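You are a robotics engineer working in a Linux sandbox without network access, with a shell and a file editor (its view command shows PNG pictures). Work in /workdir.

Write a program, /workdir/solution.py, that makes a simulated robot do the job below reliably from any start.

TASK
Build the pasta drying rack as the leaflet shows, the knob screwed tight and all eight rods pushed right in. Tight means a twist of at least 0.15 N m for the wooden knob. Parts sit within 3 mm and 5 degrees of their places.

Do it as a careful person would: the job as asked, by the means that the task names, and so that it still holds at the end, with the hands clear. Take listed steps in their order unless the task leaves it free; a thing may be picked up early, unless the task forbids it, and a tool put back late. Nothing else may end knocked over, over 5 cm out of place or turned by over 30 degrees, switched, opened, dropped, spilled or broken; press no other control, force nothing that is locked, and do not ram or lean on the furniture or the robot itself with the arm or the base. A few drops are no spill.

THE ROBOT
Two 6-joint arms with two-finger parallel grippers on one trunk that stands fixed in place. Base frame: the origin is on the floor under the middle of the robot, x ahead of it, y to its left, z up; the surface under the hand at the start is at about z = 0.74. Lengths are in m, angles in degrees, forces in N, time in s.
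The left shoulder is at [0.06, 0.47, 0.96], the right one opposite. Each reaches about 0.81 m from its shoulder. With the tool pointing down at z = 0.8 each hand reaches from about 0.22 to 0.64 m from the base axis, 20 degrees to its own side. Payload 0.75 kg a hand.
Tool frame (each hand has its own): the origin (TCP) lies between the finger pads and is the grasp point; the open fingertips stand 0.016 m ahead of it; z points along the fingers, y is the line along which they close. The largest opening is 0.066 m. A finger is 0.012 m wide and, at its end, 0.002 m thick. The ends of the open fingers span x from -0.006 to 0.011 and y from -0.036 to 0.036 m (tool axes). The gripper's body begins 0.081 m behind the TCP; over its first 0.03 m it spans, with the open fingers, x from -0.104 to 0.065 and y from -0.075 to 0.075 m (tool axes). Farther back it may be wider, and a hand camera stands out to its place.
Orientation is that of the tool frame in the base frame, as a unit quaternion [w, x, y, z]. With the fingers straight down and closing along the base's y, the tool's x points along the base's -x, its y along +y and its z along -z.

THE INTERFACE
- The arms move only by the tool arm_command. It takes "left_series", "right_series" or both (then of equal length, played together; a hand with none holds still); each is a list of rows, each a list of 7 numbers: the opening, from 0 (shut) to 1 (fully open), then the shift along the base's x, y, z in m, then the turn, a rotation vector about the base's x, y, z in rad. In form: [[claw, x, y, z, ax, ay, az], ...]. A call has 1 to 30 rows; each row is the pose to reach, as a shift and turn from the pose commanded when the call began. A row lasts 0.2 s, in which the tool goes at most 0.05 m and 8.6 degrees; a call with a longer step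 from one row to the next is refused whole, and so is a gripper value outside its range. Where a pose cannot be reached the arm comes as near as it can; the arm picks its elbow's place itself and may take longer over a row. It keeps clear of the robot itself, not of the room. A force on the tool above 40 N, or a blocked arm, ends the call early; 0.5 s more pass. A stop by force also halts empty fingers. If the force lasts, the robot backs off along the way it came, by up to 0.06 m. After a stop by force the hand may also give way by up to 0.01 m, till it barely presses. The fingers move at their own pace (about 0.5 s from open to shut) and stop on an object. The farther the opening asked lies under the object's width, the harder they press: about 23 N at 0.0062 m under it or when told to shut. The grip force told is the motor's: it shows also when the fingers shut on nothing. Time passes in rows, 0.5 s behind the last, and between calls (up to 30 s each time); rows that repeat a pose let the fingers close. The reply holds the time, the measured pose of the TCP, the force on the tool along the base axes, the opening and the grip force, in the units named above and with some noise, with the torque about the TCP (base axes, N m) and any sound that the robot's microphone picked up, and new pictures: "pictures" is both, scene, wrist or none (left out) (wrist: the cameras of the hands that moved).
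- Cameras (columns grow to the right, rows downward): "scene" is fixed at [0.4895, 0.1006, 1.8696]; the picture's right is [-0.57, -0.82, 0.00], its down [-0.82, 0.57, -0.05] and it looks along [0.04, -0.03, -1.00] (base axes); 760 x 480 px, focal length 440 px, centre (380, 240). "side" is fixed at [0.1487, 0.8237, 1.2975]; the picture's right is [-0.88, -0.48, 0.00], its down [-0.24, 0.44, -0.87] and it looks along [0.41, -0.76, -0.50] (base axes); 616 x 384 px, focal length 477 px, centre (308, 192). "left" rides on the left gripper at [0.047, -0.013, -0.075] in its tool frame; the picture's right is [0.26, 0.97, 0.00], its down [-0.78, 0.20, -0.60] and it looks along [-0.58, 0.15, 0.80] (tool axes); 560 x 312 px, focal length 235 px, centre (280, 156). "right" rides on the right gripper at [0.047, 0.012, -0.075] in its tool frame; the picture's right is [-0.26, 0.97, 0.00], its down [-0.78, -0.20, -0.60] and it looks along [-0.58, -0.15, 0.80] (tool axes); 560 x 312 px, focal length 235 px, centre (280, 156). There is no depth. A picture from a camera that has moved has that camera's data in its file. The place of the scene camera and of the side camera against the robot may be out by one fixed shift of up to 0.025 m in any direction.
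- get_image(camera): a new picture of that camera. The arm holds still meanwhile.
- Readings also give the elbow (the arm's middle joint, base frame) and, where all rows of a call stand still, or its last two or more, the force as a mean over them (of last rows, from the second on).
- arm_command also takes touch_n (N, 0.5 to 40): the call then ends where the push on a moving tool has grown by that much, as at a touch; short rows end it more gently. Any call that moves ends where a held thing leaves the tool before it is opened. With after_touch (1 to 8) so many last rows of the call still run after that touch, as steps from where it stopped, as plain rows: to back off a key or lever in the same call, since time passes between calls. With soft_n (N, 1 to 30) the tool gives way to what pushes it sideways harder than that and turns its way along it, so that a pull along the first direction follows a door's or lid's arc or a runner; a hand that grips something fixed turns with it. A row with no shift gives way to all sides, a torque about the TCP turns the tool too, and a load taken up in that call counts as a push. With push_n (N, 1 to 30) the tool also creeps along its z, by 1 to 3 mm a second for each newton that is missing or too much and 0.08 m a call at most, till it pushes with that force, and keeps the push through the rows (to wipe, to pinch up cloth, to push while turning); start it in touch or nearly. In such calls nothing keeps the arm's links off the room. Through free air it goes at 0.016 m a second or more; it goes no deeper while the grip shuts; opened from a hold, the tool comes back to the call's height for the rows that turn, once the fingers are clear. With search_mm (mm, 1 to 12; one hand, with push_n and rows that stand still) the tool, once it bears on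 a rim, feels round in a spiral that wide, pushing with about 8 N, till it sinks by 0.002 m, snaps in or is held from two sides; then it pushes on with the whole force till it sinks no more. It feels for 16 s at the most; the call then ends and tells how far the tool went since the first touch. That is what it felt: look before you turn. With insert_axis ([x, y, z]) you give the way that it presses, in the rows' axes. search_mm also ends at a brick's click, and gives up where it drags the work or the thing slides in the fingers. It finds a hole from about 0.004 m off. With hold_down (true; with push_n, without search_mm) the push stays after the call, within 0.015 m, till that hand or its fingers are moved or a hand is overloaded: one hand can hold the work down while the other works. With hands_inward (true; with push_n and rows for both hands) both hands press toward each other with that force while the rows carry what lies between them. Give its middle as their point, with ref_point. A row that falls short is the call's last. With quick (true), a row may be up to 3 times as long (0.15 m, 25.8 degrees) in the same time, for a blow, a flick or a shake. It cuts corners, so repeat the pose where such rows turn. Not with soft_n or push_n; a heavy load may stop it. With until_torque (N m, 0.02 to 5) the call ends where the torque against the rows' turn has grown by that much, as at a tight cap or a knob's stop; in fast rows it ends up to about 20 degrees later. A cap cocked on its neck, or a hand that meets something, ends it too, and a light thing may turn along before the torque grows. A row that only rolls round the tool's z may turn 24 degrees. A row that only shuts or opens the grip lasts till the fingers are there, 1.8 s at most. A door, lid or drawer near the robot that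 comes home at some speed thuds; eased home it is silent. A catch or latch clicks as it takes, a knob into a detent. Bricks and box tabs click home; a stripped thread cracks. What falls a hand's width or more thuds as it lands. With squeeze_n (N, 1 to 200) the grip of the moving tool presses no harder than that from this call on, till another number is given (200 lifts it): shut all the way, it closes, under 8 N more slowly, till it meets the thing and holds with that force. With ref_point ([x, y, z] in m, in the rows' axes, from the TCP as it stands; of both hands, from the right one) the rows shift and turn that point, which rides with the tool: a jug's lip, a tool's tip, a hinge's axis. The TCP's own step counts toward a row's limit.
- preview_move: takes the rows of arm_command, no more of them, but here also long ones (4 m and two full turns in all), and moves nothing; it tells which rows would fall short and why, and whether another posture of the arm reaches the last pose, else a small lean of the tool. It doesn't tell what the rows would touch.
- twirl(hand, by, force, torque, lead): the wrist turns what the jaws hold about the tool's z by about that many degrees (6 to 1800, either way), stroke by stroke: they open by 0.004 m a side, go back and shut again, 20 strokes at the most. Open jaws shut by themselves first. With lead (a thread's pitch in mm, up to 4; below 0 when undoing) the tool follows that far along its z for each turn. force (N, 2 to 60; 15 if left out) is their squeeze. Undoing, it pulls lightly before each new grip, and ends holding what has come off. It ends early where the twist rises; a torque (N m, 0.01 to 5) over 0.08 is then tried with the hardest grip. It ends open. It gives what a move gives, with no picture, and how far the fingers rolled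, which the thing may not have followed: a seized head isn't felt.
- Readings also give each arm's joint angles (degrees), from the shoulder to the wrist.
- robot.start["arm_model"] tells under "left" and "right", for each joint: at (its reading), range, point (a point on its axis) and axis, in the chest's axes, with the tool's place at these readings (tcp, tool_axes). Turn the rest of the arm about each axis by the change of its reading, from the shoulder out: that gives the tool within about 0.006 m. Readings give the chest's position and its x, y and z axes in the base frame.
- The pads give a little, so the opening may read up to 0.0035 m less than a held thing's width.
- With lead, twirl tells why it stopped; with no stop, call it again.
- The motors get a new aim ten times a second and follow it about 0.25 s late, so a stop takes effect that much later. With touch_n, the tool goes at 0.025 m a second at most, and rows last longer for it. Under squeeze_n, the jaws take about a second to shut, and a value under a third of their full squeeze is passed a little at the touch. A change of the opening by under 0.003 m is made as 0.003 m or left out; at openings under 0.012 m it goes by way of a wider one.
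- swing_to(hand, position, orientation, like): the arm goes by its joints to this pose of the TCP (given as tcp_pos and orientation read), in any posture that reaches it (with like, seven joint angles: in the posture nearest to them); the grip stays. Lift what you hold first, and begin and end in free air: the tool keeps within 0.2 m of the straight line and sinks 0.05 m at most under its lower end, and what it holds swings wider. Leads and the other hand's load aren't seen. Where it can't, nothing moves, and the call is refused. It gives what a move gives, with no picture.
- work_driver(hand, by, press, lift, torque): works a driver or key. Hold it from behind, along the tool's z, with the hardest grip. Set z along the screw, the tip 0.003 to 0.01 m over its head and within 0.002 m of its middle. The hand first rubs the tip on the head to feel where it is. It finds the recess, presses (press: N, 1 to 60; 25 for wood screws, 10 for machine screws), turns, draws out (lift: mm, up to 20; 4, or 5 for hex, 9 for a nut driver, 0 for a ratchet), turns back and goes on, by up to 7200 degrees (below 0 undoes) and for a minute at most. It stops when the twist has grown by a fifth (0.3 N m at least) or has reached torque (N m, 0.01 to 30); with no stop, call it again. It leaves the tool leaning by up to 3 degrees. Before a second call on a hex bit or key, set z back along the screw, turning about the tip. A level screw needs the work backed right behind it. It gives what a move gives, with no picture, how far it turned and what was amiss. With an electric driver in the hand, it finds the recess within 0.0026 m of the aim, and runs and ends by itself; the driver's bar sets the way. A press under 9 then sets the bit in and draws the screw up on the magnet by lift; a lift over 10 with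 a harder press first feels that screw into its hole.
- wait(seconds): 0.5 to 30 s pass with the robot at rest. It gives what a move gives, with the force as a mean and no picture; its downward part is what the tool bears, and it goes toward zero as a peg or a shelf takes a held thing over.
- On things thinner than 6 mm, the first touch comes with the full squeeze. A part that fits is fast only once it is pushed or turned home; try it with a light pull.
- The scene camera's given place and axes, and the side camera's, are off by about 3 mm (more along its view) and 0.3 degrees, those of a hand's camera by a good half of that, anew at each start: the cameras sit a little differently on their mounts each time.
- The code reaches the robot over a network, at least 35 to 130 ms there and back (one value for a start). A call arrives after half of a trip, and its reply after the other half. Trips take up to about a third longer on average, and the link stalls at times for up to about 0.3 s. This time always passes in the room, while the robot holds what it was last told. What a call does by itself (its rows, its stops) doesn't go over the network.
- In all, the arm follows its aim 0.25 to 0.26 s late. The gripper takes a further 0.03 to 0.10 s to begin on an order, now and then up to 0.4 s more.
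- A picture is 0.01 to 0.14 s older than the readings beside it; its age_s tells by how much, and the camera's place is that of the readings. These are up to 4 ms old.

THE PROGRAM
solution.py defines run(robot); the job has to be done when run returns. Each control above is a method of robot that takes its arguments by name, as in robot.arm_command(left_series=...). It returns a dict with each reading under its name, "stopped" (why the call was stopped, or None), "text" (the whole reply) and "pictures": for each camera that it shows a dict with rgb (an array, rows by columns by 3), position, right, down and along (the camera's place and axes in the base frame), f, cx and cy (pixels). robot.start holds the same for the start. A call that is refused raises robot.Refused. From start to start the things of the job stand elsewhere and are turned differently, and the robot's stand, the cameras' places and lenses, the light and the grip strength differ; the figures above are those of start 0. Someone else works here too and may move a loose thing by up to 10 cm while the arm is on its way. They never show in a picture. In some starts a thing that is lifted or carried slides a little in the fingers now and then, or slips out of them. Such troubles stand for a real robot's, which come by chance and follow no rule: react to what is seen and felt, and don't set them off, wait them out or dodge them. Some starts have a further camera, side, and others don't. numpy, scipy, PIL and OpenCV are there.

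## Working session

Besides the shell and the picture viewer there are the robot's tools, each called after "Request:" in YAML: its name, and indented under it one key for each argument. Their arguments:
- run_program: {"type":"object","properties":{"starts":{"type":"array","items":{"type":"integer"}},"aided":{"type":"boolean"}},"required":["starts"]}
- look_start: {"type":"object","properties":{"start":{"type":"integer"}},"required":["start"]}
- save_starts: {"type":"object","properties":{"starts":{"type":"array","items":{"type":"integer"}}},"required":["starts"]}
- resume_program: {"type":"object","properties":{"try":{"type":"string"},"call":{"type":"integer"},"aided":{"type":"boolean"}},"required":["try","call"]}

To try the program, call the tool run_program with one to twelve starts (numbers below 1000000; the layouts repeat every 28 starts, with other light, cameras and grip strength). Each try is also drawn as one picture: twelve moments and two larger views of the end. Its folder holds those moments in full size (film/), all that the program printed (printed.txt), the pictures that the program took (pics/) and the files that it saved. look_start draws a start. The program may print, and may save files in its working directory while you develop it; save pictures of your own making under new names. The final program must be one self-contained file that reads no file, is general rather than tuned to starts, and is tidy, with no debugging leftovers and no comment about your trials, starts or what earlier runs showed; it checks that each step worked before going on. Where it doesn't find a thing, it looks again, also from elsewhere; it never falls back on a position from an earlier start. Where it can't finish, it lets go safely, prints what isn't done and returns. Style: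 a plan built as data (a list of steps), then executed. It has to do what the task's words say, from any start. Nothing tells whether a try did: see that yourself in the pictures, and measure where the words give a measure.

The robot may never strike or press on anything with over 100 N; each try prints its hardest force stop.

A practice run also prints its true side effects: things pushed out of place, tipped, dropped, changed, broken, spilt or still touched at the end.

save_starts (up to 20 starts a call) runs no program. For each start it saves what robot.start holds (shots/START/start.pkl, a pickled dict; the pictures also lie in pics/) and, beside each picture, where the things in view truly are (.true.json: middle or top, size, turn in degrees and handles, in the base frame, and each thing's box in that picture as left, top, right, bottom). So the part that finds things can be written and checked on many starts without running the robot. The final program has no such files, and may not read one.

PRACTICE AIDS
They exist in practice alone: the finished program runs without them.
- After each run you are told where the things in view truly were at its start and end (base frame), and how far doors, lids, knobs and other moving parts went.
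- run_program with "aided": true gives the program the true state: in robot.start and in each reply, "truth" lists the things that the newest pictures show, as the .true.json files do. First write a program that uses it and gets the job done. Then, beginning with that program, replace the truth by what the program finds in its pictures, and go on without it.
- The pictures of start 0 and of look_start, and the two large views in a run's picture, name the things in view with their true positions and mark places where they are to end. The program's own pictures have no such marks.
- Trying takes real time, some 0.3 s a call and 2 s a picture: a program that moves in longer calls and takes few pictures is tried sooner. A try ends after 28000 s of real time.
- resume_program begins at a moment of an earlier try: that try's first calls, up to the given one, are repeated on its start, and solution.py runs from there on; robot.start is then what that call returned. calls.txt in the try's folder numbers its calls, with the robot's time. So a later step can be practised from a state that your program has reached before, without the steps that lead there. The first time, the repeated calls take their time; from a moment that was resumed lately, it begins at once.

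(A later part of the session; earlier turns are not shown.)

```bash
cd /workdir; cat dev/src/00_base.py dev/src/10_arm.py
```

```text
import contextlib
import copy
import functools
import itertools

import cv2
import numpy as np
from scipy.spatial.transform import Rotation

DEG = np.pi / 180
EX, EY, UP = np.eye(3)
HANDS = ("left", "right")


class Trouble(Exception):
    """A step did not work."""


# ---------------------------------------------------------------- geometry

def rx(a):
    c, s = np.cos(a), np.sin(a)
    return np.array([[1, 0, 0], [0, c, -s], [0, s, c]])


def ry(a):
    c, s = np.cos(a), np.sin(a)
    return np.array([[c, 0, s], [0, 1, 0], [-s, 0, c]])


def rz(a):
    c, s = np.cos(a), np.sin(a)
    return np.array([[c, -s, 0], [s, c, 0], [0, 0, 1]])


def norm(v):
    return float(np.linalg.norm(v))


def unit(v):
    v = np.asarray(v, float)
    return v / np.maximum(np.linalg.norm(v, axis=-1, keepdims=True), 1e-12)


def turn(vector):
    return cv2.Rodrigues(np.asarray(vector, float))[0]


def rotvec(rot):
    return Rotation.from_matrix(rot).as_rotvec()


def wrap(angle, period=2 * np.pi):
    return (angle + period / 2) % period - period / 2


def heading(v):
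    return float(np.arctan2(v[1], v[0]))


def level_distance(a, b):
    return norm((a - b)[:2])


def skew(v):
    return np.array([[0, -v[2], v[1]], [v[2], 0, -v[0]], [-v[1], v[0], 0]])


class Pose:
    """A place p and axes R."""

    def __init__(self, p=(0, 0, 0), R=None):
        self.p = np.array(p, float)
        self.R = np.eye(3) if R is None else np.array(R, float)

    def __matmul__(self, other):
        return Pose(self.p + self.R @ other.p, self.R @ other.R)

    def __call__(self, points):
        return np.asarray(points, float) @ self.R.T + self.p

    def local(self, points):
        return (np.asarray(points, float) - self.p) @ self.R

    def inv(self):
        return Pose(-self.p @ self.R, self.R.T)

    def shifted(self, shift):
        return Pose(self.p + shift, self.R)

    def nudged(self, step):
        """Shifted and turned along its own axes."""
        return self @ Pose(step[:3], turn(step[3:]))

    def step_to(self, other):
        return np.r_[self.local(other.p), rotvec(self.R.T @ other.R)]

    def towards(self, other, share):
        return self.nudged(self.step_to(other) * share)

    @property
    def yaw(self):
        return heading(self.R[:, 0])

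    @property
    def lean(self):
        return float(np.arccos(np.clip(self.R[2, 2], -1, 1)))


def tool_axes(azimuth, tilt, roll=0.0):
    """Fingers tilted from straight down towards the azimuth; roll 0 has the camera below."""
    return rz(azimuth) @ ry(np.pi - tilt) @ rz(roll)


# ---------------------------------------------------------------- the arms

MOVING_JOINTS = [0, 1, 3, 4, 5, 6]
FULL_OPENING = 0.066
STIFFNESS = np.array([160, 265, 300, 70, 130, 20])


class Chain:
    """Kinematics of one arm, from the robot's own arm model."""

    def __init__(self, start, hand):
        model = start["arm_model"][hand]
        points = np.array(model["point"]) + np.round(start["chest position"], 3)
        self.shoulder = points[1]
        self.sense = model["axis"][0][2]
        upper = points[3] - points[1]
        self.upper = norm(upper)
        self.fore = norm(points[5] - points[3])
        self.hand = norm(np.array(model["tcp"]) - model["point"][5])
        self.crook = np.arcsin(upper[:2] @ rz(self.sense * model["at"][0] * DEG)[:2, 0] / self.upper)
        self.crook -= model["at"][1] * DEG
        self.low, self.high = np.array(model["range"])[MOVING_JOINTS].T * DEG

    def frames(self, q):
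        """The tool's pose, a point on each joint's axis, and the axes."""
        waist = rz(self.sense * q[0])
        elbow = self.shoulder + waist @ ry(q[1] + self.crook)[:, 2] * self.upper
        fore = waist @ ry(q[1] + q[2])
        wrist = elbow + fore[:, 2] * self.fore
        rolled = fore @ rz(self.sense * q[3])
        R = rolled @ ry(q[4]) @ rz(self.sense * q[5])
        points = np.array([self.shoulder, self.shoulder, elbow, wrist, wrist, wrist])
        axes = np.array([self.sense * UP, waist[:, 1], waist[:, 1], self.sense * fore[:, 2],
                         rolled[:, 1], self.sense * R[:, 2]])
        return Pose(wrist + R[:, 2] * self.hand, R), points, axes

    def pose(self, q):
        return self.frames(q)[0]

    def jacobian(self, q, point):
        _, points, axes = self.frames(q)
        return np.hstack([np.cross(axes, point - points), axes]).T

    def postures(self, pose, margin=0.0):
        """All joint angles that reach the pose."""
        wrist = pose.p - pose.R[:, 2] * self.hand - self.shoulder
        reach = norm(wrist)
        if not 0.1 < reach < self.upper + self.fore - 0.002:
            return []
        azimuth = heading(wrist)
        slope = np.arccos(wrist[2] / reach)
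        upper = slope - np.arccos((self.upper ** 2 + reach ** 2 - self.fore ** 2) / (2 * self.upper * reach))
        fore = slope + np.arccos((self.fore ** 2 + reach ** 2 - self.upper ** 2) / (2 * self.fore * reach))
        M = (rz(azimuth) @ ry(fore)).T @ pose.R
        found = []
        for flip in (1, -1):
            q = np.array([self.sense * azimuth, upper - self.crook, fore - upper + self.crook,
                          self.sense * np.arctan2(flip * M[1, 2], flip * M[0, 2]),
                          flip * np.arccos(np.clip(M[2, 2], -1, 1)),
                          self.sense * np.arctan2(flip * M[2, 1], -flip * M[2, 0])])
            if np.all(q > self.low + margin) and np.all(q < self.high - margin):
                found.append(q)
        return found

    def nearest(self, pose, near):
        found = self.postures(pose)
        return min(found, key=lambda q: np.abs(q - near).max()) if found else None

    def slack(self, q):
        """How far each joint sags under the arm's weight, and half the width of its friction band."""
        pose, points, axes = self.frames(q)
        centres = np.array([0.3 * points[1] + 0.7 * points[2], (points[2] + points[3]) / 2,
                            points[3] + 0.09 * pose.R[:, 2]])
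        weights = np.outer([7.8, 6.9, 8.8], -UP)
        shoulder = np.cross(centres - points[1], weights).sum(0) @ axes[1]
        elbow = np.cross(centres[1:] - points[2], weights[1:]).sum(0) @ axes[2]
        sag = np.array([0, 0.19 * shoulder, 0.09 * elbow, 0, 0.05, 0])
        band = np.array([0.17, 0.6 + 0.08 * abs(shoulder), 0.45, 0.42, 0.25, 0.35])
        return sag * DEG, band * DEG


class Arm:
    """One arm, moved in true coordinates: its joints' zero errors, sag and friction are allowed for."""

    def __init__(self, link, hand):
        self.link, self.name = link, hand
        self.chain = Chain(link.reading, hand)
        self.zero = np.zeros(6)
        self.shift = np.zeros(3)
        self.trim = {1: np.zeros(6), -1: np.zeros(6)}
        self.command = self.read_pose()
        self.grip = 1.0
        self.force = np.zeros(3)
        self.aim = self.q

    def read(self, what):
        return np.array(self.link.reading[f"{self.name}_{what}"], float)

    def read_q(self):
        q = self.read("joint angles")[MOVING_JOINTS] * DEG
        place = self.read("tcp_pos")
        J = self.chain.jacobian(q, place)[:3]
        return q + J.T @ np.linalg.solve(J @ J.T + 0.01 * np.eye(3), place - self.chain.pose(q).p)

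    def read_pose(self):
        return self.chain.pose(self.read_q())

    @property
    def q(self):
        return self.read_q() + self.zero

    @property
    def pose(self):
        return self.tool(self.q)

    @property
    def target(self):
        return self.tool(self.aim)

    @property
    def opening(self):
        return float(self.read("opening"))

    def tool(self, q):
        return self.chain.pose(q).shifted(self.shift)

    def correct(self, errors):
        """Takes in newly found errors of the joints' zeros and of the arm's place."""
        self.zero, self.aim, self.shift = self.zero + errors[:6], self.aim + errors[:6], self.shift + errors[6:]

    def rest(self):
        """Takes where the arm is as where it should be."""
        self.force = np.zeros(3)
        self.swing(self.q)

    def postures(self, pose):
        return self.chain.postures(pose.shifted(-self.shift))

    def solve(self, pose, near=None):
        q = self.chain.nearest(pose.shifted(-self.shift), self.aim if near is None else near)
        if q is None:
            raise Trouble(f"the {self.name} hand cannot reach there")
        return q

    def lead(self, q, way):
        """The joint command that brings the joints to q when they come in the given directions."""
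        sag, band = self.chain.slack(q)
        trim = np.where(way > 0, self.trim[1], np.where(way < 0, self.trim[-1], (self.trim[1] + self.trim[-1]) / 2))
        strain = self.force @ self.chain.jacobian(q, self.chain.pose(q).p)[:3] / STIFFNESS if self.force.any() else 0
        return q - self.zero - sag + way * band + trim + strain

    def send(self, commands, **options):
        """Plays joint commands as rows, in as many calls as they need; tells whether a torque ended them."""
        rows, last = [], self.command
        for pose in map(self.chain.pose, commands):
            step = last.step_to(pose)
            rolling = norm(step[:3]) < 1e-6 and norm(step[3:5]) < 1e-6
            count = int(max(norm(step[:3]) / 0.048, norm(step[3:]) / ((23 if rolling else 8.3) * DEG))) + 1
            rows += [last.towards(pose, (i + 1) / count) for i in range(count)]
            last = pose
        while rows:
            part, rows = rows[:30], rows[30:]
            series = [[self.grip, *(pose.p - self.command.p), *rotvec(pose.R @ self.command.R.T)] for pose in part]
            stop = self.link.call("arm_command", **{self.name + "_series": np.array(series).tolist()}, **options)["stopped"]
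            self.command = part[-1]
            if stop:
                self.rest()
                if "torque" in stop and options:
                    return True
                raise Trouble(f"the {self.name} arm was {stop}")
        return False

    def follow(self, path, free=True):
        """Goes through the true joint angles of the path and comes to rest inside the friction band."""
        commands, way, last = [], np.zeros(6), self.q if free else self.aim
        turned = last
        for q in path:
            ahead = np.where(np.abs(q - last) > 0.03 * DEG, np.sign(q - last), way)
            turned, way, last = np.where(ahead == way, turned, last), ahead, q
            commands.append(self.lead(q, way))
        self.aim = path[-1]
        self.send(commands + commands[-1:] * 2 + [self.lead(self.aim, np.zeros(6))])
        servo_log(self, path, way, turned, free)
        miss = np.clip(self.aim - self.q, -0.5 * DEG, 0.5 * DEG) * free * (np.abs(self.aim - turned) > 0.7 * DEG)
        for side in (1, -1):
            self.trim[side] = np.clip(self.trim[side] + 0.4 * miss * (way == side), -0.7 * DEG, 0.7 * DEG)

    def line(self, pose, pace):
        """Joint angles along the straight way to the pose."""
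        begin, path = self.target, [self.aim]
        step = begin.step_to(pose)
        count = int(max(norm(step[:3]) / pace, norm(step[3:]) / (pace * 5))) + 1
        for i in range(count):
            path.append(self.solve(begin.towards(pose, (i + 1) / count), path[-1]))
        if np.abs(np.diff(path, axis=0)).max() > 45 * DEG:
            raise Trouble(f"the {self.name} arm cannot go straight there")
        return path[1:]

    def glide(self, pose, pace=0.01):
        self.force = np.zeros(3)
        self.follow(self.line(pose, pace))

    def press(self, pose, force=(0, 0, 0), pace=0.003):
        """Glides while in touch with something, leaning on it with the force."""
        self.force = np.array(force, float)
        self.follow(self.line(pose, pace), free=False)

    def settle(self, pose, within, way=None, point=(0, 0, 0), tries=4):
        """Comes to the pose along the way, with a new run-up while the tool's point ends too far to the side."""
        run_up = -0.015 * pose.R[:, 2] if way is None else 0.008 * UP - 0.015 * way
        way = pose.R[:, 2] if way is None else way
        for attempt in range(tries):
            if attempt or norm(self.target.p - pose.p) < 0.008:
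                self.glide(pose.shifted(run_up))
            self.glide(pose, 0.005)
            miss = self.pose(point) - pose(point)
            if norm(np.cross(miss, way)) < within and abs(miss @ way) < 2.5 * within:
                break
        note("settle", attempt, miss * 1e3)

    def roll(self, angle, pace, **options):
        """Turns the last joint alone to the angle; tells whether a torque ended the turn."""
        way = np.r_[np.zeros(5), np.sign(angle - self.aim[5])]
        angles = np.linspace(self.aim[5], angle, int(abs(angle - self.aim[5]) / pace) + 2)[1:]
        path = [np.r_[self.aim[:5], each] for each in angles]
        self.aim = path[-1]
        return self.send([self.lead(q, way) for q in path], **options)

    def set_opening(self, width):
        self.grip = float(np.clip(width / FULL_OPENING, 0, 1))
        if self.link.call("arm_command", **{self.name + "_series": [[self.grip, 0, 0, 0, 0, 0, 0]] * 2})["stopped"]:
            self.rest()

    def swing(self, q):
        """Goes by the joints to the true angles q."""
        command = self.lead(q, np.zeros(6))
        pose = self.chain.pose(command)
        x, y, z, w = Rotation.from_matrix(pose.R).as_quat().tolist()
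        like = np.insert(command / DEG, 2, 0.0).tolist()
        reply = self.link.call("swing_to", hand=self.name, position=pose.p.tolist(), orientation=[w, x, y, z], like=like)
        self.command, self.aim = pose, q
        return reply["stopped"]


class Link:
    """The robot, with its newest readings."""

    def __init__(self, robot):
        self.robot = robot
        self.reading = dict(robot.start)

    def call(self, control, **arguments):
        try:
            reply = getattr(self.robot, control)(**arguments)
        except self.robot.Refused as refusal:
            raise Trouble(f"{control} was refused: {refusal}") from None
        self.reading.update(reply)
        return reply
```

```bash
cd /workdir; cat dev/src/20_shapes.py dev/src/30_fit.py
```

```text
# ---------------------------------------------------------------- what the parts look like

BEVEL = 0.0002


def placed(pose, boxes):
    return [(pose @ at, half) for at, half in boxes]


class Shape:
    """The edges of a thing and boxes round its bulk, in its own axes."""

    def __init__(self):
        self.edges, self.sharp = np.zeros((0, 4, 3)), np.zeros(0, bool)
        self.solids, self.bulk = [], []

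    def line(self, a, b, face, other_face, sharp=True):
        """An edge between two faces; one that is not sharp shows only where it is the outline."""
        self.edges = np.append(self.edges, [[a, b, face, other_face]], 0)
        self.sharp = np.append(self.sharp, sharp)
        return self

    def fill(self, at, half, core=1.0):
        """A box round some of the bulk; its core hides what lies behind it."""
        self.bulk.append((at, np.array(half)))
        self.solids.append((at, np.array(half) * core))
        return self

    def box(self, hx, hy, low, high, at=Pose()):
        self.fill(at @ Pose((0, 0, (low + high) / 2)), (hx, hy, (high - low) / 2))
        hx, hy = hx - BEVEL, hy - BEVEL
        corners = [(hx, hy), (-hx, hy), (-hx, -hy), (hx, -hy)]
        sides = np.array([EY, -EX, -EY, EX]) @ at.R.T
        up = at.R[:, 2]
        for i, (a, b) in enumerate(zip(corners, corners[1:] + corners[:1])):
            self.line(at((*a, high)), at((*b, high)), sides[i], up)
            self.line(at((*a, low)), at((*a, high)), sides[i], sides[i - 1])
            self.line(at((*a, low)), at((*b, low)), sides[i], -up)
        return self

    def rim(self, at, radius, corners):
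        """The mouth of a hole, seen from the side that the z of 'at' points to."""
        angles = (np.arange(corners + 1) + 0.5) * 2 * np.pi / corners
        points = at(np.c_[np.cos(angles), np.sin(angles), 0 * angles] * radius / np.cos(np.pi / corners))
            self.line(a, b, at.R[:, 2], at.R[:, 2])
        return self

    def lathe(self, profile, facets=24):
        """A turned piece, from its radii and heights going up."""
        points = np.array([(0, 0, profile[0][1])] + [(r, 0, z) for r, z in profile] + [(0, 0, profile[-1][1])])
        normals = unit(np.cross(EY, np.diff(points, axis=0)))
        for angle, i in itertools.product(np.arange(facets) * 2 * np.pi / facets, range(1, len(profile) + 1)):
            here, before, between, after = (rz(angle + step * np.pi / facets) for step in (0, -1, 1, 2))
            self.line(here @ points[i], after @ points[i], between @ normals[i - 1], between @ normals[i],
                      sharp=normals[i - 1] @ normals[i] < 0.7)
            if i < len(profile):
                self.line(here @ points[i], here @ points[i + 1], before @ normals[i], between @ normals[i], sharp=False)
        for ((r, low), (s, high)), angle in itertools.product(zip(profile, profile[1:]), np.arange(3) * np.pi / 3):
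            half = np.array([0.87 * min(r, s), 0.5 * min(r, s), (high - low) / 2 + 0.0003])
            self.solids.append((Pose((0, 0, (low + high) / 2), rz(angle)), half))
        radius, low, high = points[:, 0].max(), profile[0][1], profile[-1][1]
        self.bulk.append((Pose((0, 0, (low + high) / 2)), np.array([radius, radius, (high - low) / 2])))
        return self

    def add(self, shape, at):
        self.edges = np.append(self.edges, np.concatenate([at(shape.edges[:, :2]), shape.edges[:, 2:] @ at.R.T], 1), 0)
        self.sharp = np.append(self.sharp, shape.sharp)
        self.solids += placed(at, shape.solids)
        self.bulk += placed(at, shape.bulk)
        return self

    def outline(self, eye, gap):
        """Points on the edges that face the eye, 'gap' radians apart, their directions, and the points per edge."""
        sight = unit(eye - self.edges[:, 0])
        one, other = (sight * self.edges[:, 2]).sum(1), (sight * self.edges[:, 3]).sum(1)
        a, b = self.edges[np.where(self.sharp, np.maximum(one, other) > 0.04, one * other < 0), :2].transpose(1, 0, 2)
        sight = eye - (a + b) / 2
        counts = np.minimum(np.linalg.norm(np.cross(b - a, sight), axis=1) / (sight ** 2).sum(1) / gap, 60)
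        ends = np.cumsum(counts)
        marks = np.arange(0.5, counts.sum())
        edge = np.searchsorted(ends, marks)
        share = (ends[edge] - marks) / counts[edge]
        return b[edge] + (a - b)[edge] * share[:, None], unit(b - a)[edge], np.maximum(counts[edge], 4)


FOOT_HALF, FOOT_HEIGHT, SOCKET_HALF = 0.075, 0.024, 0.0094
POST_HALF, TENON_HALF, TENON_LENGTH, NECK_HALF = 0.012, 0.009, 0.019, 0.007
POST_SHOULDER, NECK_TOP, STUD_TOP, STUD_RADIUS = 0.165, 0.236, 0.251, 0.0024
HOLDER_HALF, HOLDER_HEIGHT = 0.04, 0.03
HUB_HALF, HUB_HEIGHT, BORE_HALF, ROD_HOLE = 0.03, 0.026, 0.0078, 0.0063
SPACER_HALF, SPACER_HEIGHT = 0.014, 0.022
KNOB_PROFILE = [(0.0102, 0), (0.0102, 0.007), (0.0146, 0.012), (0.0159, 0.017), (0.016, 0.0243), (0.0119, 0.031)]
ROD_RADIUS, ROD_LENGTH, ROD_DEPTH, ROD_REST_HEIGHT, ROD_PITCH = 0.006, 0.17, 0.018, 0.02, 0.04


def bored(half, height, bore_turn=0.0):
    shape = Shape().box(half, half, 0, height)
    shape.rim(Pose((0, 0, height), rz(bore_turn)), BORE_HALF, 4)
    return shape.rim(Pose((0, 0, 0), rz(bore_turn) @ rx(np.pi)), BORE_HALF, 4)


def rod_hole(i):
    """The mouth of a hub's i-th hole, with z pointing out of it."""
    return Pose(R=rz(i * np.pi / 2)) @ Pose((HUB_HALF, 0, HUB_HEIGHT / 2), ry(np.pi / 2))


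def hub_shape(bore_turn):
    shape = bored(HUB_HALF, HUB_HEIGHT, bore_turn)
    for i in range(4):
        shape.rim(rod_hole(i), ROD_HOLE, 16)
    return shape


def finger_shape(opening):
    """The finger edges that the hand's own camera sees against the room."""
    shape = Shape()
    lines = np.array([[(5.8, 1.9, 23.2), (12.7, 14.7, -9.2)], [(3.7, 1.65, 20.85), (-1.7, 1.55, 20.55)],
                      [(-3.4, 1.4, 22.2), (-16.1, 4.7, -14.9)]]) / 1000
    for side, (a, b) in itertools.product((1, -1), lines + opening / 2 * EY):
        shape.line(a * (1, side, 1), b * (1, side, 1), -UP, -UP)
    return shape


FINGER_HULLS = [
    np.array([(7, 0.5, 23), (-5.5, 0.5, 23), (7, 3, 23), (-5.5, 3, 23), (20, 27, -40), (20, 5, -40),
              (-24, 6, -40), (-24, 27, -40), (-34, 6, -70), (-34, 27, -70)]) / 1000,
    np.array([(x, y, z) for x, z in ((20, -36), (24.5, -44), (24.5, -51), (21, -58), (15, -70), (0, -70))
              for y in (6, 28)]) / 1000]

SHAPES = {
    "foot": Shape().box(FOOT_HALF, FOOT_HALF, 0, FOOT_HEIGHT).rim(Pose((0, 0, FOOT_HEIGHT)), SOCKET_HALF, 4),
    "holder": Shape().box(HOLDER_HALF, HOLDER_HALF, 0, HOLDER_HEIGHT),
    "post": Shape().box(TENON_HALF, TENON_HALF, -TENON_LENGTH, 0).box(POST_HALF, POST_HALF, 0, POST_SHOULDER)
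                   .box(NECK_HALF, NECK_HALF, POST_SHOULDER, NECK_TOP)
                   .lathe([(STUD_RADIUS, NECK_TOP + 0.002), (STUD_RADIUS, STUD_TOP)], 12),
    "pale hub": hub_shape(0),
    "dark hub": hub_shape(np.pi / 4),
    "spacer": bored(SPACER_HALF, SPACER_HEIGHT),
    "knob": Shape().lathe(KNOB_PROFILE),
    "rod": Shape().lathe([(ROD_RADIUS, -ROD_LENGTH / 2), (ROD_RADIUS, ROD_LENGTH / 2)]),
    "leaflet": Shape().box(0.002, 0.21, 0, 0.32, Pose(R=ry(35 * DEG)))
                      .fill(Pose(R=ry(35 * DEG)) @ Pose((0.025, 0, 0.16)), (0.035, 0.218, 0.17), 0.05),
    "rest": Shape().fill(Pose((0, 0, 0.002)), (0.065, 0.08, 0.002))
                   .fill(Pose((0.06, 0, 0.009)), (0.006, 0.08, 0.009), 0.5)
                   .fill(Pose((-0.06, 0, 0.009)), (0.006, 0.08, 0.009), 0.5),
}
IN_HOLDER = Pose((0, 0, HOLDER_HEIGHT))
ON_REST = [Pose((0, (i - 1.5) * ROD_PITCH, ROD_REST_HEIGHT), ry(np.pi / 2)) for i in range(4)]
SHAPES["post in holder"] = Shape().add(SHAPES["holder"], Pose()).add(SHAPES["post"], IN_HOLDER)
SHAPES["rods on rest"] = functools.reduce(lambda shape, at: shape.add(SHAPES["rod"], at), ON_REST, Shape())


# ---------------------------------------------------------------- fitting shapes to pictures

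class Unknown:
    """Numbers to be found, each with the spread that is expected of it."""

    def __init__(self, spread):
        self.spread = np.maximum(np.array(spread, float), 1e-7)
        self.value = np.zeros(len(self.spread))
        self.expected = np.zeros(len(self.spread))
        self.doubt = np.diag(self.spread ** 2)


def spread(across, along, tip, spin):
    """Spread of a pose: shifts across and along its z in mm, turns across and about its z in degrees."""
    return np.r_[np.array([across, across, along]) / 1000, np.array([tip, tip, spin]) * DEG]


def carried(offset):
    """Turns a small step of a pose into the step of what is fixed to it at this offset."""
    return np.block([[offset.R.T, -offset.R.T @ skew(offset.p)], [np.zeros((3, 3)), offset.R.T]])


class Guess:
    """A pose that depends on unknowns, and on the pose of a parent if it has one."""

    def __init__(self, base, own=None, parent=None, terms=()):
        self.base, self.parent = base, parent
        self.own = None if own is None else Unknown(own)
        self.terms = list(terms) + ([] if own is None else [(self.own, np.eye(6))])

    def relative(self):
        return self.base.nudged(sum((M @ unknown.value for unknown, M in self.terms), np.zeros(6)))

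    def pose(self):
        return self.relative() if self.parent is None else self.parent.pose() @ self.relative()

    def dependence(self):
        if self.parent is None:
            return self.terms
        return self.terms + [(unknown, carried(self.relative()) @ M) for unknown, M in self.parent.dependence()]


def hidden(eye, points, solids):
    """Which points lie behind or in one of the boxes."""
    blocked = np.zeros(len(points), bool)
    for at, half in solids:
        start, way = at.local(eye), (points - eye) @ at.R
        way = np.where(np.abs(way) < 1e-9, 1e-9, way)
        near, far = (0.0003 - half - start) / way, (half - 0.0003 - start) / way
        enter, leave = np.minimum(near, far).max(1), np.maximum(near, far).min(1)
        blocked |= (enter < leave) & (enter < 1) & (enter > 0)
    return blocked


class View:
    """One picture and the pose of its camera."""

    def __init__(self, picture, camera):
        self.image = cv2.GaussianBlur(picture["rgb"].astype(np.float32), (0, 0), 0.7)
        self.f = picture["f"]
        self.centre = np.array([picture["cx"], picture["cy"]]) - 0.5
        self.camera = camera
        self.clear = np.zeros(self.image.shape[:2], np.uint8)
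        self.clear[3:-3, 3:-3] = 1
        self.solids, self.hands, self.maps = [], {}, {}
        dx, dy = (cv2.Sobel(self.image, cv2.CV_32F, *order, scale=0.125) for order in ((1, 0), (0, 1)))
        self.tensor = [cv2.GaussianBlur((a * b).sum(2), (0, 0), 0.8) for a, b in ((dx, dx), (dx, dy), (dy, dy))]
        self.grain = max(2.0, 1.3 * float(np.sqrt(np.median(self.tensor[0] + self.tensor[2]))))

    def project(self, points, camera=None):
        seen = (camera or self.camera).local(points)
        return seen[..., :2] / np.maximum(seen[..., 2:], 1e-3) * self.f + self.centre

    def rays(self, pixels):
        pixels = np.atleast_2d(pixels)
        return np.c_[(pixels - self.centre) / self.f, np.ones(len(pixels))] @ self.camera.R.T

    def shows(self, pixels):
        rows, columns = self.clear.shape
        return self.clear[np.clip(pixels[..., 1] + 0.5, 0, rows - 1).astype(int),
                          np.clip(pixels[..., 0] + 0.5, 0, columns - 1).astype(int)] > 0

    def mask_fingers(self, tool, opening):
        covered = np.zeros_like(self.clear)
        for hull, side in itertools.product(FINGER_HULLS, (1, -1)):
            pixels = self.project(tool((hull + opening / 2 * EY) * (1, side, 1)))
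            cv2.fillConvexPoly(covered, cv2.convexHull(np.round(pixels).astype(np.int32)), 1)
        self.clear &= 1 - cv2.dilate(covered, np.ones((5, 5), np.uint8))

    def edge_map(self, reach):
        """For eight directions, how near each pixel is to an edge across that direction."""
        if reach not in self.maps:
            xx, xy, yy = self.tensor
            layers = []
            for angle in np.arange(8) * np.pi / 8:
                lead = np.maximum(np.cos(2 * angle) * (xx - yy) + np.sin(2 * angle) * 2 * xy - 0.6 * (xx + yy), 0) * 2.5
                layer = (lead / (lead + (2 * self.grain) ** 2) * self.clear).astype(np.float32)
                if reach > 1:
                    layer = cv2.dilate(cv2.blur(layer, (3, 3)), np.ones((reach | 1, reach | 1), np.uint8))
                    layer = cv2.GaussianBlur(layer, (0, 0), reach / 2.5)
                layer = np.where(self.clear > 0, layer, 0.6 * layer + 0.15)
                layers.append(layer.astype(np.float16))
            self.maps[reach] = np.array(layers)
        return self.maps[reach]

    def find_edges(self, pixels, normals, reach):
        """How far along each normal the likeliest edge lies, and how clear it is."""
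        steps = np.arange(-reach - 1, reach + 1.01, 0.5)
        along = normals[:, ::-1] * (1, -1)
        profile = 0
        for offset in (-1.5, 0, 1.5):
            grid = ((pixels + offset * along)[:, None] + normals[:, None] * steps[:, None]).astype(np.float32)
            profile = profile + cv2.remap(self.image, grid[..., 0], grid[..., 1], cv2.INTER_LINEAR,
                                          borderMode=cv2.BORDER_REPLICATE) / 3
        slope = np.linalg.norm(profile[:, 2:] - profile[:, :-2], axis=2)
        before, here, after = slope[:, :-2], slope[:, 1:-1], slope[:, 2:]
        clarity = here ** 2 / (here ** 2 + (1.5 * self.grain) ** 2) * ((here >= before) & (here > after))
        k = (clarity * here ** 0.25 * np.exp(-0.5 * (steps[2:-2] / (0.6 * reach)) ** 2)).argmax(1)
        pick = np.arange(len(k)), k
        bend = np.minimum(before[pick] - 2 * here[pick] + after[pick], -1e-6)
        distance = steps[2:-2][k] + np.clip(0.25 * (before[pick] - after[pick]) / bend, -0.5, 0.5)
        return distance, clarity[pick] * self.shows(pixels + normals * distance[:, None])


class Fit:
    """Finds the unknowns for which the shapes' edges lie on the pictures' edges.

    Each sighting is (view, guess of its camera, [(name, shape, guess of its pose), ...]).
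    """

    def __init__(self, sightings):
        self.sightings = sightings
        self.slots, size = {}, 0
        for _, camera, bodies in sightings:
            for guess in [camera] + [body[2] for body in bodies]:
                for unknown, _ in guess.dependence():
                    if unknown not in self.slots:
                        self.slots[unknown] = slice(size, size + len(unknown.spread))
                        size += len(unknown.spread)
        self.spread = np.concatenate([unknown.spread for unknown in self.slots])
        self.random = np.random.default_rng(0)
        self.match, self.seen, self.score = {}, {}, 0.0

    def get(self):
        return np.concatenate([unknown.value - unknown.expected for unknown in self.slots]) / self.spread

    def put(self, x):
        for unknown, slot in self.slots.items():
            unknown.value = unknown.expected + x[slot] * unknown.spread

    def samples(self, view, camera, bodies, gap):
        """Visible edge points: pixels, normals, their change with the unknowns, body names, points per edge."""
        eye = camera.pose()
        poses = [guess.pose() for _, _, guess in bodies]
        solids = view.solids + [(pose @ at, half) for pose, body in zip(poses, bodies) for at, half in body[1].solids]
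        found = []
        for (name, shape, guess), pose in zip(bodies, poses):
            local, ways, counts = shape.outline(pose.local(eye.p), gap / view.f)
            points = pose(local)
            keep = (eye.local(points)[:, 2] > 0.015) & view.shows(view.project(points, eye))
            keep[keep] = ~hidden(eye.p, points[keep], solids)
            local, ways, counts, seen = local[keep], ways[keep], counts[keep], eye.local(points[keep])
            lens = np.zeros((len(seen), 2, 3))
            lens[:, 0, 0] = lens[:, 1, 1] = 1
            lens[:, :, 2] = -seen[:, :2] / seen[:, 2:]
            lens *= view.f / seen[:, 2, None, None]
            moved = lens @ (eye.R.T @ pose.R)
            by_body = np.concatenate([moved, np.cross(local[:, None], moved)], 2)
            by_camera = -np.concatenate([lens, np.cross(seen[:, None], lens)], 2)
            J = np.zeros((len(seen), 2, len(self.spread)))
            for change, source in ((by_body, guess), (by_camera, camera)):
                for unknown, M in source.dependence():
                    J[..., self.slots[unknown]] += change @ (M * unknown.spread)
            normals = unit(np.einsum("nij,nj->ni", moved, ways))[:, ::-1] * (1, -1)
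            found.append((view.project(points[keep], eye), normals, J, np.full(len(seen), name), counts))
        return [np.concatenate(column) for column in zip(*found)]

    def refine(self, reaches=(4, 3, 2, 2)):
        x = self.get()
        for reach in reaches:
            rows = []
            for view, camera, bodies in self.sightings:
                pixels, normals, J, names, counts = self.samples(view, camera, bodies, 3)
                if len(pixels):
                    rows.append((*view.find_edges(pixels, normals, reach), np.einsum("ni,nij->nj", normals, J), names, counts))
            if not rows:
                self.match, self.seen, self.score = {}, {}, -np.inf
                return self
            distance, clarity, J, names, counts = (np.concatenate(column) for column in zip(*rows))
            step, width = np.zeros(len(x)), reach / 3.5
            for _ in range(6):
                weight = clarity ** 2 / (1 + ((distance - J @ step) / width) ** 2) ** 2 / (0.4 * width ** 2 + 0.02 * counts)
                H = J.T @ (J * weight[:, None]) + np.eye(len(x))
                step = np.linalg.solve(H, J.T @ (weight * distance) - x)
            x = x + step
            self.put(x)
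        agree = clarity * np.exp(-0.5 * ((distance - J @ step) / 0.7) ** 2)
        self.match = {name: float(agree[names == name].mean()) for name in set(names)}
        self.seen = {name: float(agree[names == name].sum()) for name in set(names)}
        self.score = float((agree - 0.25).sum() - x @ x / 2)
        doubt = np.linalg.inv(H) * np.outer(self.spread, self.spread)
        for unknown, slot in self.slots.items():
            unknown.doubt = doubt[slot, slot]
        return self

    def candidates(self, count):
        """A few different values of the unknowns that suit the pictures, by a narrowing random search."""
        x0 = self.get()
        parts = [(view, *self.samples(view, camera, bodies, 5)[:3]) for view, camera, bodies in self.sightings]
        parts = [part for part in parts if len(part[1])]
        if not parts:
            return []
        J = np.concatenate([np.einsum("ni,nij->nj", part[2], part[3]) for part in parts])
        gains, axes = np.linalg.eigh(J.T @ J / len(J))
        gains = np.sqrt(np.maximum(gains, 1e-9))
        swarm = self.random.normal(size=(2500, len(x0))) * self.random.uniform(0.3, 1.3, (2500, 1))
        for reach in [r for r in (16, 8, 4) if r < gains[-1]] + [4, 2, 2, 1]:
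            score = -(swarm ** 2).sum(1) / 2
            for view, pixels, normals, slope in parts:
                layers = view.edge_map(reach)
                moved = pixels + 0.5 + ((swarm - x0) @ slope.reshape(-1, len(x0)).T).reshape(len(swarm), -1, 2)
                layer = np.round(np.arctan2(normals[:, 1], normals[:, 0]) / (np.pi / 8)).astype(int) % 8
                score += layers[layer, np.clip(moved[..., 1], 0, layers.shape[1] - 1).astype(int),
                                np.clip(moved[..., 0], 0, layers.shape[2] - 1).astype(int)].sum(1, dtype=np.float32)
            swarm, best = swarm[np.argsort(-score)[:400]], []
            while len(swarm) and len(best) < 24:
                best.append(swarm[0])
                swarm = swarm[np.linalg.norm((swarm - swarm[0]) @ axes * gains, axis=1) > 0.6 * reach + 0.6]
            best = np.array(best)
            jitter = self.random.normal(size=(1200, len(x0))) * np.minimum(0.5, 0.4 * reach / gains) @ axes.T
            swarm = np.vstack([best, best[(len(best) * self.random.random(1200) ** 2).astype(int)] + jitter])
        return list(best[:count])

    def search(self, count=4):
        results = []
        for x in [self.get()] + self.candidates(count):
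            self.put(x)
            results.append((self.refine((4, 2.5, 2)).score, self.get()))
        self.put(max(results, key=lambda result: result[0])[1])
        return self.refine((2, 2))
```

```bash
cd /workdir; cat dev/src/35_space.py dev/src/40_world.py
```

```text
# ---------------------------------------------------------------- keeping clear of things

def span(x, y, z):
    """A box from its limits in mm."""
    limits = np.array([sorted(x), sorted(y), sorted(z)]) / 1000
    return Pose(limits.mean(1)), (limits[:, 1] - limits[:, 0]) / 2


HAND_BODY = [span((-27, 27), (-76, 76), (-108, -78)), span((-33, 33), (-35, 35), (-215, -108)),
             span((-108, -52), (-24, 24), (-150, -96)), span((-52, -27), (-15, 15), (-150, -112)),
             span((27, 66), (-25, 25), (-104, -72))]
FINGER = [((-25, 25), (5, 29), (-78, -30)), ((-18, 17), (1, 22), (-30, -8)), ((-12, 12), (0, 14), (-8, 8)),
          ((-8, 8), (0, 8), (8, 15)), ((-6, 6), (0, 4), (15, 20))]
WRIST_BAND = 12 * DEG


def finger_boxes(opening):
    return [span(x, side * (np.array(y) + opening * 500), z) for side in (1, -1) for x, y, z in FINGER]


def limb(a, b, half):
    z = unit(b - a)
    y = unit([-z[1], z[0] + 1e-9, 0])
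    return Pose((a + b) / 2, np.array([skew(y) @ z, y, z]).T), np.array([half, half, norm(b - a) / 2 + 0.02])


def arm_boxes(arm, q, opening):
    """Boxes round the upper arm, the forearm, the hand's body and its fingers."""
    tool, points, _ = arm.chain.frames(q)
    points = points + arm.shift
    return [limb(points[1], points[2], 0.05), limb(points[2], points[3], 0.038)] + \
        placed(tool.shifted(arm.shift), HAND_BODY + finger_boxes(opening))


def stacked(boxes):
    return np.array([at.p for at, _ in boxes]), np.array([at.R for at, _ in boxes]), np.array([half for _, half in boxes])


def gaps_between(mine, theirs, most=0.08):
    """For each box of one stack, a lower bound on its distance from another stack; below 0 they overlap."""
    (p, R, a), (o, S, b) = mine, theirs
    beyond = np.maximum(np.abs(np.einsum("mij,nmi->nmj", S, p[:, None] - o)) - b, 0)
    i, j = np.nonzero(np.linalg.norm(beyond, axis=2) - np.linalg.norm(a, axis=1)[:, None] < most)
    A, B = R[i].transpose(0, 2, 1), S[j].transpose(0, 2, 1)
    crossed = A[:, :, None, [1, 2, 0]] * B[:, None, :, [2, 0, 1]] - A[:, :, None, [2, 0, 1]] * B[:, None, :, [1, 2, 0]]
    axes = np.concatenate([A, B, unit(crossed.reshape(-1, 9, 3) + 1e-9)], 1)
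    apart = np.abs(axes @ (o[j] - p[i])[..., None]) - np.abs(axes @ R[i]) @ a[i][..., None] - np.abs(axes @ S[j]) @ b[j][..., None]
    gaps = np.full(len(p), most)
    np.minimum.at(gaps, i, apart.max(1)[:, 0])
    return gaps


class Space:
    """The room that one arm has, with its fingers at an opening and perhaps a load."""

    SWEEP = np.array([0.65, 0.65, 0.5, 0.25, 0.3, 0.15])

    def __init__(self, arm, opening, obstacles, load=()):
        self.arm = arm
        self.kit = stacked([(at, half + 0.006) for at, half in HAND_BODY] + finger_boxes(opening) + list(load))
        self.obstacles = stacked(obstacles)
        self.low = np.maximum(arm.chain.low + 7 * DEG, np.array([-100, -70, 18, -180, -98, -180]) * DEG) + arm.zero
        self.high = np.minimum(arm.chain.high - 1.5 * DEG, np.array([100, 90, 155, 168, 114, 168]) * DEG) + arm.zero

    def gaps(self, q):
        tool, points, axes = self.arm.chain.frames(q)
        points = points + self.arm.shift
        limbs = stacked([limb(points[1], points[2], 0.056), limb(points[2], points[3], 0.044)])
        kit = tool(self.kit[0]) + self.arm.shift, tool.R @ self.kit[1], self.kit[2]
        off_waist_axis = (points[3] - points[0]) @ np.cross(axes[1], UP) - 0.07
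        return np.r_[gaps_between([np.concatenate(pair) for pair in zip(limbs, kit)], self.obstacles), off_waist_axis]

    def gap(self, q):
        return self.gaps(q).min()

    def awkward(self, q):
        """How near the joints are to a straight wrist, a straight elbow or their limits."""
        shortfalls = np.r_[(30 * DEG - abs(q[4])) / (10 * DEG), (58 * DEG - q[2]) / (14 * DEG),
                           1 - np.minimum(q - self.low, self.high - q) / (15 * DEG)]
        return float((np.maximum(shortfalls, 0) ** 2).sum())

    def rate(self, poses, least=0.0015, limit=np.inf):
        """The cost of passing through the poses in the best posture, and the joint angles at each; or None."""
        best = None
        for first in self.arm.postures(poses[0]):
            chain = [first]
            for pose in poses[1:]:
                chain += [q for q in self.arm.postures(pose) if q[4] * first[4] > 0 and np.abs(q - chain[-1]).max() < 1.3]
            if len(chain) < len(poses) or not all(self.allows(q) and abs(q[4]) > WRIST_BAND for q in chain):
                continue
            cost = max(map(self.awkward, chain))
            if cost < limit:
                gaps = np.min([self.gaps(q) for q in chain], 0)
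                cost += (max(0, 0.02 - gaps[:2 + len(HAND_BODY)].min()) / 0.01) ** 2
                if gaps.min() > least and cost < limit:
                    best, limit = (cost, chain), cost
        return best

    def allows(self, q):
        return bool(np.all(q > self.low) and np.all(q < self.high))

    def length(self, a, b):
        return np.linalg.norm((b - a) * self.SWEEP, axis=-1)

    def advance(self, a, b, margin):
        """The share of the way from a to b that keeps the margin."""
        length, share, good = max(self.length(a, b), 1e-6), 0.0, 0.0
        while True:
            spare = self.gap(a + (b - a) * share) - margin(a + (b - a) * share)
            if spare < 0 or share == 1:
                return good if spare < 0 else 1.0
            good, share = share, min(1.0, share + max(0.7 * spare, 0.008) / length)

    def route(self, start, goal):
        """Joint angles to pass, in straight joint moves, with as much clearance as is to be had."""
        for clearance, growth, effort in ((0.025, 0.12, 250), (0.018, 0.05, 300), (0.01, 0.02, 600)):
            path = self.grow(start, goal, clearance, growth, effort)
            if path:
                return path
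        raise Trouble(f"the {self.arm.name} arm finds no free way")

    def grow(self, start, goal, clearance, growth, effort):
        """A route by two random trees that grow together; or None."""
        ends = [(q, self.gap(q) - 0.002) for q in (start, goal)]

        def margin(q):
            return min(clearance, *(gap + growth * self.length(q, end) for end, gap in ends))

        def cleared(a, b):
            return self.advance(a, b, margin) == 1

        if cleared(start, goal):
            return [start, goal]
        random = np.random.default_rng(1)
        trees = [[[start]], [[goal]]]
        for count in range(effort):
            grown, other = trees[count % 2], trees[1 - count % 2]
            middle = start + (goal - start) * random.random()
            aim = middle + random.normal(size=6) * random.uniform(0.02, 0.1 + count / 1000) / self.SWEEP
            aim, tips = np.clip(aim - (0, 0.15, 0, 0, 0, 0), self.low, self.high), []
            for tree in (grown, other):
                branch = tree[int(np.argmin(self.length(np.array([way[-1] for way in tree]), aim)))]
                share = self.advance(branch[-1], aim, margin)
                if share == 0:
                    break
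                aim = branch[-1] + (aim - branch[-1]) * share
                tree.append(branch + [aim])
                tips.append(tree[-1])
            if len(tips) == 2 and share == 1:
                path = tips[0] + tips[1][-2::-1]
                return self.shortened(path if count % 2 == 0 else path[::-1], cleared, random)
        return None

    def shortened(self, path, cleared, random):
        for _ in range(40):
            if len(path) > 2:
                i, j = sorted(random.choice(len(path) - 1, 2, replace=False))
                a, b = (path[k] + (path[k + 1] - path[k]) * np.clip(random.uniform(-0.5, 1.5), 0, 1) for k in (i, j))
                if cleared(a, b):
                    path = path[:i + 1] + [a, b] + path[j + 1:]
                    path = path[:1] + [q for before, q in zip(path, path[1:]) if self.length(before, q) > 1e-9]
        kept = path[:1]
        for q, after in zip(path[1:], path[2:]):
            if not cleared(kept[-1], after):
                kept.append(q)
        return kept + path[-1:]

    def travel(self, path):
        """Moves the arm along a route; where the wrist is nearly straight it has to go by its joints."""
        arm, run = self.arm, []
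        arm.force = np.zeros(3)
        for a, b in zip(path, path[1:]):
            count = int(max(self.length(a, b) / 0.04, np.abs(b - a).max() / (7 * DEG))) + 1
            run += [a + (b - a) * (i + 1) / count for i in range(count)]
        stretches = [(straight, list(part)) for straight, part in
                     itertools.groupby(zip([arm.aim] + run, run), lambda step: min(abs(q[4]) for q in step) < WRIST_BAND)]
        for straight, steps in stretches:
            stretch = [q for _, q in steps]
            stopped = any(arm.swing(q) for q in stretch[::-5][::-1]) if straight else arm.follow(stretch)
            if stopped or np.abs(arm.q - arm.aim).max() > 12 * DEG:
                arm.rest()
                raise Trouble(f"the {arm.name} arm was held up on its way")


# ---------------------------------------------------------------- what the robot knows of the room

TABLE = 0.74
FURNITURE = [span((100, 1400), (-1200, 1200), (300, 1000 * TABLE)), span((-300, 190), (-700, 700), (300, 850))]
VIEW_JITTER = spread(0.6, 0.6, 0.13, 0.13)
GRIP_DEPTH = 0.008
PLAY = {"post": spread(0.2, 0.4, 0.7, 1.0), "pale hub": spread(0.25, 0.4, 0.5, 1.2), "dark hub": spread(0.25, 0.5, 0.5, 1.2),
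        "spacer": spread(0.25, 0.4, 0.5, 1.2), "knob": spread(0.5, 2, 2, 0), "rod": spread(0.2, 2, 1.2, 0)}


def camera_pose(picture):
    U, _, V = np.linalg.svd(np.array([picture["right"], picture["down"], picture["along"]], float).T)
    return Pose(picture["position"], U @ V)


class Thing:
    """A thing on the table, or carried by a hand or another thing, from which its place then counts."""

    def __init__(self, name, place):
        self.name, self.place, self.carrier, self.seat = name, place, None, None
        self.missing, self.tumbled, self.order = False, False, None
        self.kind = name.rstrip("0123456789 ")
        self.shape = SHAPES[self.kind]

    @property
    def pose(self):
        return self.place if self.carrier is None else self.carrier.pose @ self.place

    @property
    def arm(self):
        return self.carrier if isinstance(self.carrier, Arm) else None

    def rests_on(self, other):
        return self is other or isinstance(self.carrier, Thing) and self.carrier.rests_on(other)

    def pose_in(self, view):
        return view.tools[self.arm.name] @ self.place if self.arm else self.pose

    def hand_over(self, carrier, seat=None):
        pose = self.pose
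        self.carrier, self.seat = carrier, seat
        self.place = pose if carrier is None else carrier.pose.inv() @ pose

    def freedom(self, wide):
        """The unknown of its place, and how that moves it; 'wide' widens the ways in which it can slide."""
        if self.arm:
            swivel = 2.0 * wide if self.kind == "knob" else 0.7
            unknown = Unknown(np.r_[np.array([1.5 * wide, 0.5, 1.5 * wide]) / 1000, np.array([swivel, 1.5 * wide, swivel]) * DEG])
            return unknown, carried(self.place.shifted(-GRIP_DEPTH * UP))
        if self.carrier is None:
            height, tip = (2 * wide, 1.5 * wide) if self.tumbled else (0.8, 0.7 if self.kind == "post" else 0.3)
            spin = min(wide * max(1.0, 0.05 / self.shape.bulk[0][1].max()), 15)
            return Unknown(spread(2 * wide, height, tip, spin)), carried(Pose(R=self.place.R))
        unknown = Unknown(PLAY[self.kind] * ((1, 1, 1, wide, wide, 1) if self.kind == "post" else (1, 1, wide, 1, 1, 1)))
        pivot = Pose((0, 0, ROD_LENGTH / 2 * np.sign(self.place.p @ self.place.R[:, 2]) if self.kind == "rod" else 0))
        unknown.expected = np.linalg.solve(carried(pivot), self.place.step_to(self.seat))
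        return unknown, carried(pivot)


class Shot:
    """A picture with the joint readings of its moment."""

    def __init__(self, world, name, picture):
        self.name, self.picture = name, picture
        self.joints = {hand: arm.read_q() for hand, arm in world.arms.items()}
        self.openings = {hand: arm.opening for hand, arm in world.arms.items()}
        if name in HANDS:
            chain, q = world.arms[name].chain, self.joints[name]
            tool, read = camera_pose(picture) @ world.told_mounts[name].inv(), chain.pose(q)
            J = chain.jacobian(q, read.p)
            miss = np.r_[tool.p - read.p, rotvec(tool.R @ read.R.T)]
            self.joints[name] = q + J.T @ np.linalg.solve(J @ J.T + 1e-4 * np.eye(6), miss)


class World:
    """Where the cameras and the things are."""

    def __init__(self, link):
        self.link = link
        self.arms = {hand: Arm(link, hand) for hand in HANDS}
        pictures = link.reading["pictures"]
        self.told_mounts = {hand: arm.read_pose().inv() @ camera_pose(pictures[hand]) for hand, arm in self.arms.items()}
        self.mounts = dict(self.told_mounts)
        self.overhead = camera_pose(pictures["scene"])
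        self.things = {}

    def all(self, kind):
        return [thing for thing in self.things.values() if thing.kind == kind]

    def nearest_arm(self, point):
        return min(self.arms.values(), key=lambda arm: norm(arm.chain.shoulder - point))

    def other(self, arm):
        return next(other for other in self.arms.values() if other is not arm)

    def held(self, arm):
        return [thing for thing in self.things.values() if thing.arm is arm]

    def shoot(self, name):
        return Shot(self, name, self.link.call("get_image", camera=name)["pictures"][name])

    def view(self, shot):
        """The shot as the present calibration explains it."""
        joints = {hand: shot.joints[hand] + arm.zero for hand, arm in self.arms.items()}
        tools = {hand: arm.chain.pose(joints[hand]).shifted(arm.shift) for hand, arm in self.arms.items()}
        view = View(shot.picture, tools[shot.name] @ self.mounts[shot.name] if shot.name in HANDS else self.overhead)
        view.name, view.tools, view.joints = shot.name, tools, joints
        for hand, arm in self.arms.items():
            if hand == shot.name:
                view.mask_fingers(tools[hand], shot.openings[hand])
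            else:
                view.solids += arm_boxes(arm, joints[hand], shot.openings[hand])
        return view

    def look(self, name):
        return self.view(self.shoot(name))

    def screened(self, view, sought):
        """The view in which all things but the sought ones only hide what is behind them."""
        view = copy.copy(view)
        view.solids = view.solids + [box for thing in self.things.values() if thing not in sought and not thing.missing
                                     for box in placed(thing.pose_in(view), thing.shape.solids)]
        return view

    def sighting(self, view, camera, guesses):
        return self.screened(view, guesses), camera, [(thing.name, thing.shape, guess) for thing, guess in guesses.items()]

    def locate(self, views, things, wide=1.0):
        """Fits the things to the views, as the first view's arm has it; the fit's 'places' are the result."""
        things = list(things)
        for thing in things:
            if isinstance(thing.carrier, Thing) and thing.carrier not in things:
                things.append(thing.carrier)
        guesses = {thing: Guess(thing.place, terms=[thing.freedom(wide)]) for thing in things}
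        for thing, guess in guesses.items():
            guess.parent = guesses.get(thing.carrier)
        cameras = {name: Unknown(spread(1.5, 1.5, 0.25, 0.25)) for name in {view.name for view in views} - {views[0].name}}
        sightings = []
        for view in views:
            here = {thing: Guess(thing.place, None, Guess(view.tools[thing.arm.name]), guess.terms) if thing.arm else guess
                    for thing, guess in guesses.items()}
            terms = [(cameras[view.name], np.eye(6))] if view.name in cameras else []
            sightings.append(self.sighting(view, Guess(view.camera, terms=terms), here))
        fit = Fit(sightings).search()
        fit.places = {thing: guess.relative() for thing, guess in guesses.items()}
        note("locate", [v.name for v in views], wide, {t.name: (round(fit.match.get(t.name, 0), 2), round(fit.seen.get(t.name, 0)), (g.terms[0][0].value / spread(1, 1, 1, 1)).round(1).tolist()) for t, g in guesses.items()})
        keep_fit(fit, "locate")
        return fit

    def see(self, views, wanted, others=(), wides=(1.0, 4.0)):
        """Updates the things' places from the views; tells whether the wanted ones were found."""
        for wide in wides:
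            fit = self.locate(views, [*wanted, *others], wide)
            if all(fit.match.get(thing.name, 0) > 0.5 and fit.seen[thing.name] > 10 for thing in wanted):
                for thing, place in fit.places.items():
                    thing.place = place
                return True
        return False

    def obstacles(self, arm, ignore=(), other_at=None):
        """Boxes round all that the arm has to keep clear of."""
        other = self.other(arm)
        boxes = FURNITURE + [box for thing in self.things.values() if not thing.arm and thing not in ignore
                             for box in placed(thing.pose, thing.shape.bulk)]
        for q in [other.aim] if other_at is None else other_at:
            boxes += [(at, half + 0.006) for at, half in arm_boxes(other, q, other.opening)]
            boxes += [box for thing in self.held(other) for box in placed(other.tool(q) @ thing.place, thing.shape.bulk)]
        return boxes

    def space(self, arm, ignore=(), opening=None, other_at=None):
        load = [box for thing in self.held(arm) if thing not in ignore for box in placed(thing.place, thing.shape.bulk)]
        return Space(arm, arm.opening if opening is None else opening, self.obstacles(arm, ignore, other_at), load)

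    def travel(self, arm, q):
        """Moves the arm to the joint angles, and the other arm out of its way first."""
        if self.space(arm).gap(q) < min(0.02, self.space(arm, other_at=[]).gap(q)):
            self.park(self.other(arm))
        try:
            path = self.space(arm).route(arm.aim, q)
        except Trouble:
            self.park(self.other(arm))
            path = self.space(arm).route(arm.aim, q)
        self.space(arm).travel(path)

    def park(self, arm):
        """Draws the arm back to its own side, out of the overhead camera's way."""
        pose = Pose((0.27, arm.chain.shoulder[1] * 1.1, 1.08), tool_axes(-arm.chain.sense * 15 * DEG, 30 * DEG))
        q, space = arm.solve(pose, np.zeros(6)), self.space(arm)
        if np.abs(q - arm.aim).max() > 6 * DEG:
            space.travel(space.route(arm.aim, q))

    def sight(self, arm, point, azimuth, tilt, roll, distance):
        """Takes a picture with the hand's camera from about this direction, or None where the arm has no room."""
        space, side = self.space(arm), arm.chain.sense
        for farther, steeper in itertools.product((0, 0.04, 0.08), (0, 12, 24, 36)):
            R = tool_axes(heading(point - arm.chain.shoulder) + side * azimuth * DEG, (tilt + steeper) * DEG, side * roll * DEG)
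            for q in arm.postures(Pose(point - R @ (-0.04, 0, distance + farther), R)):
                if space.allows(q) and q[4] > 20 * DEG and space.gap(q) > 0.05:
                    self.travel(arm, q)
                    return self.shoot(arm.name)
        return None
```

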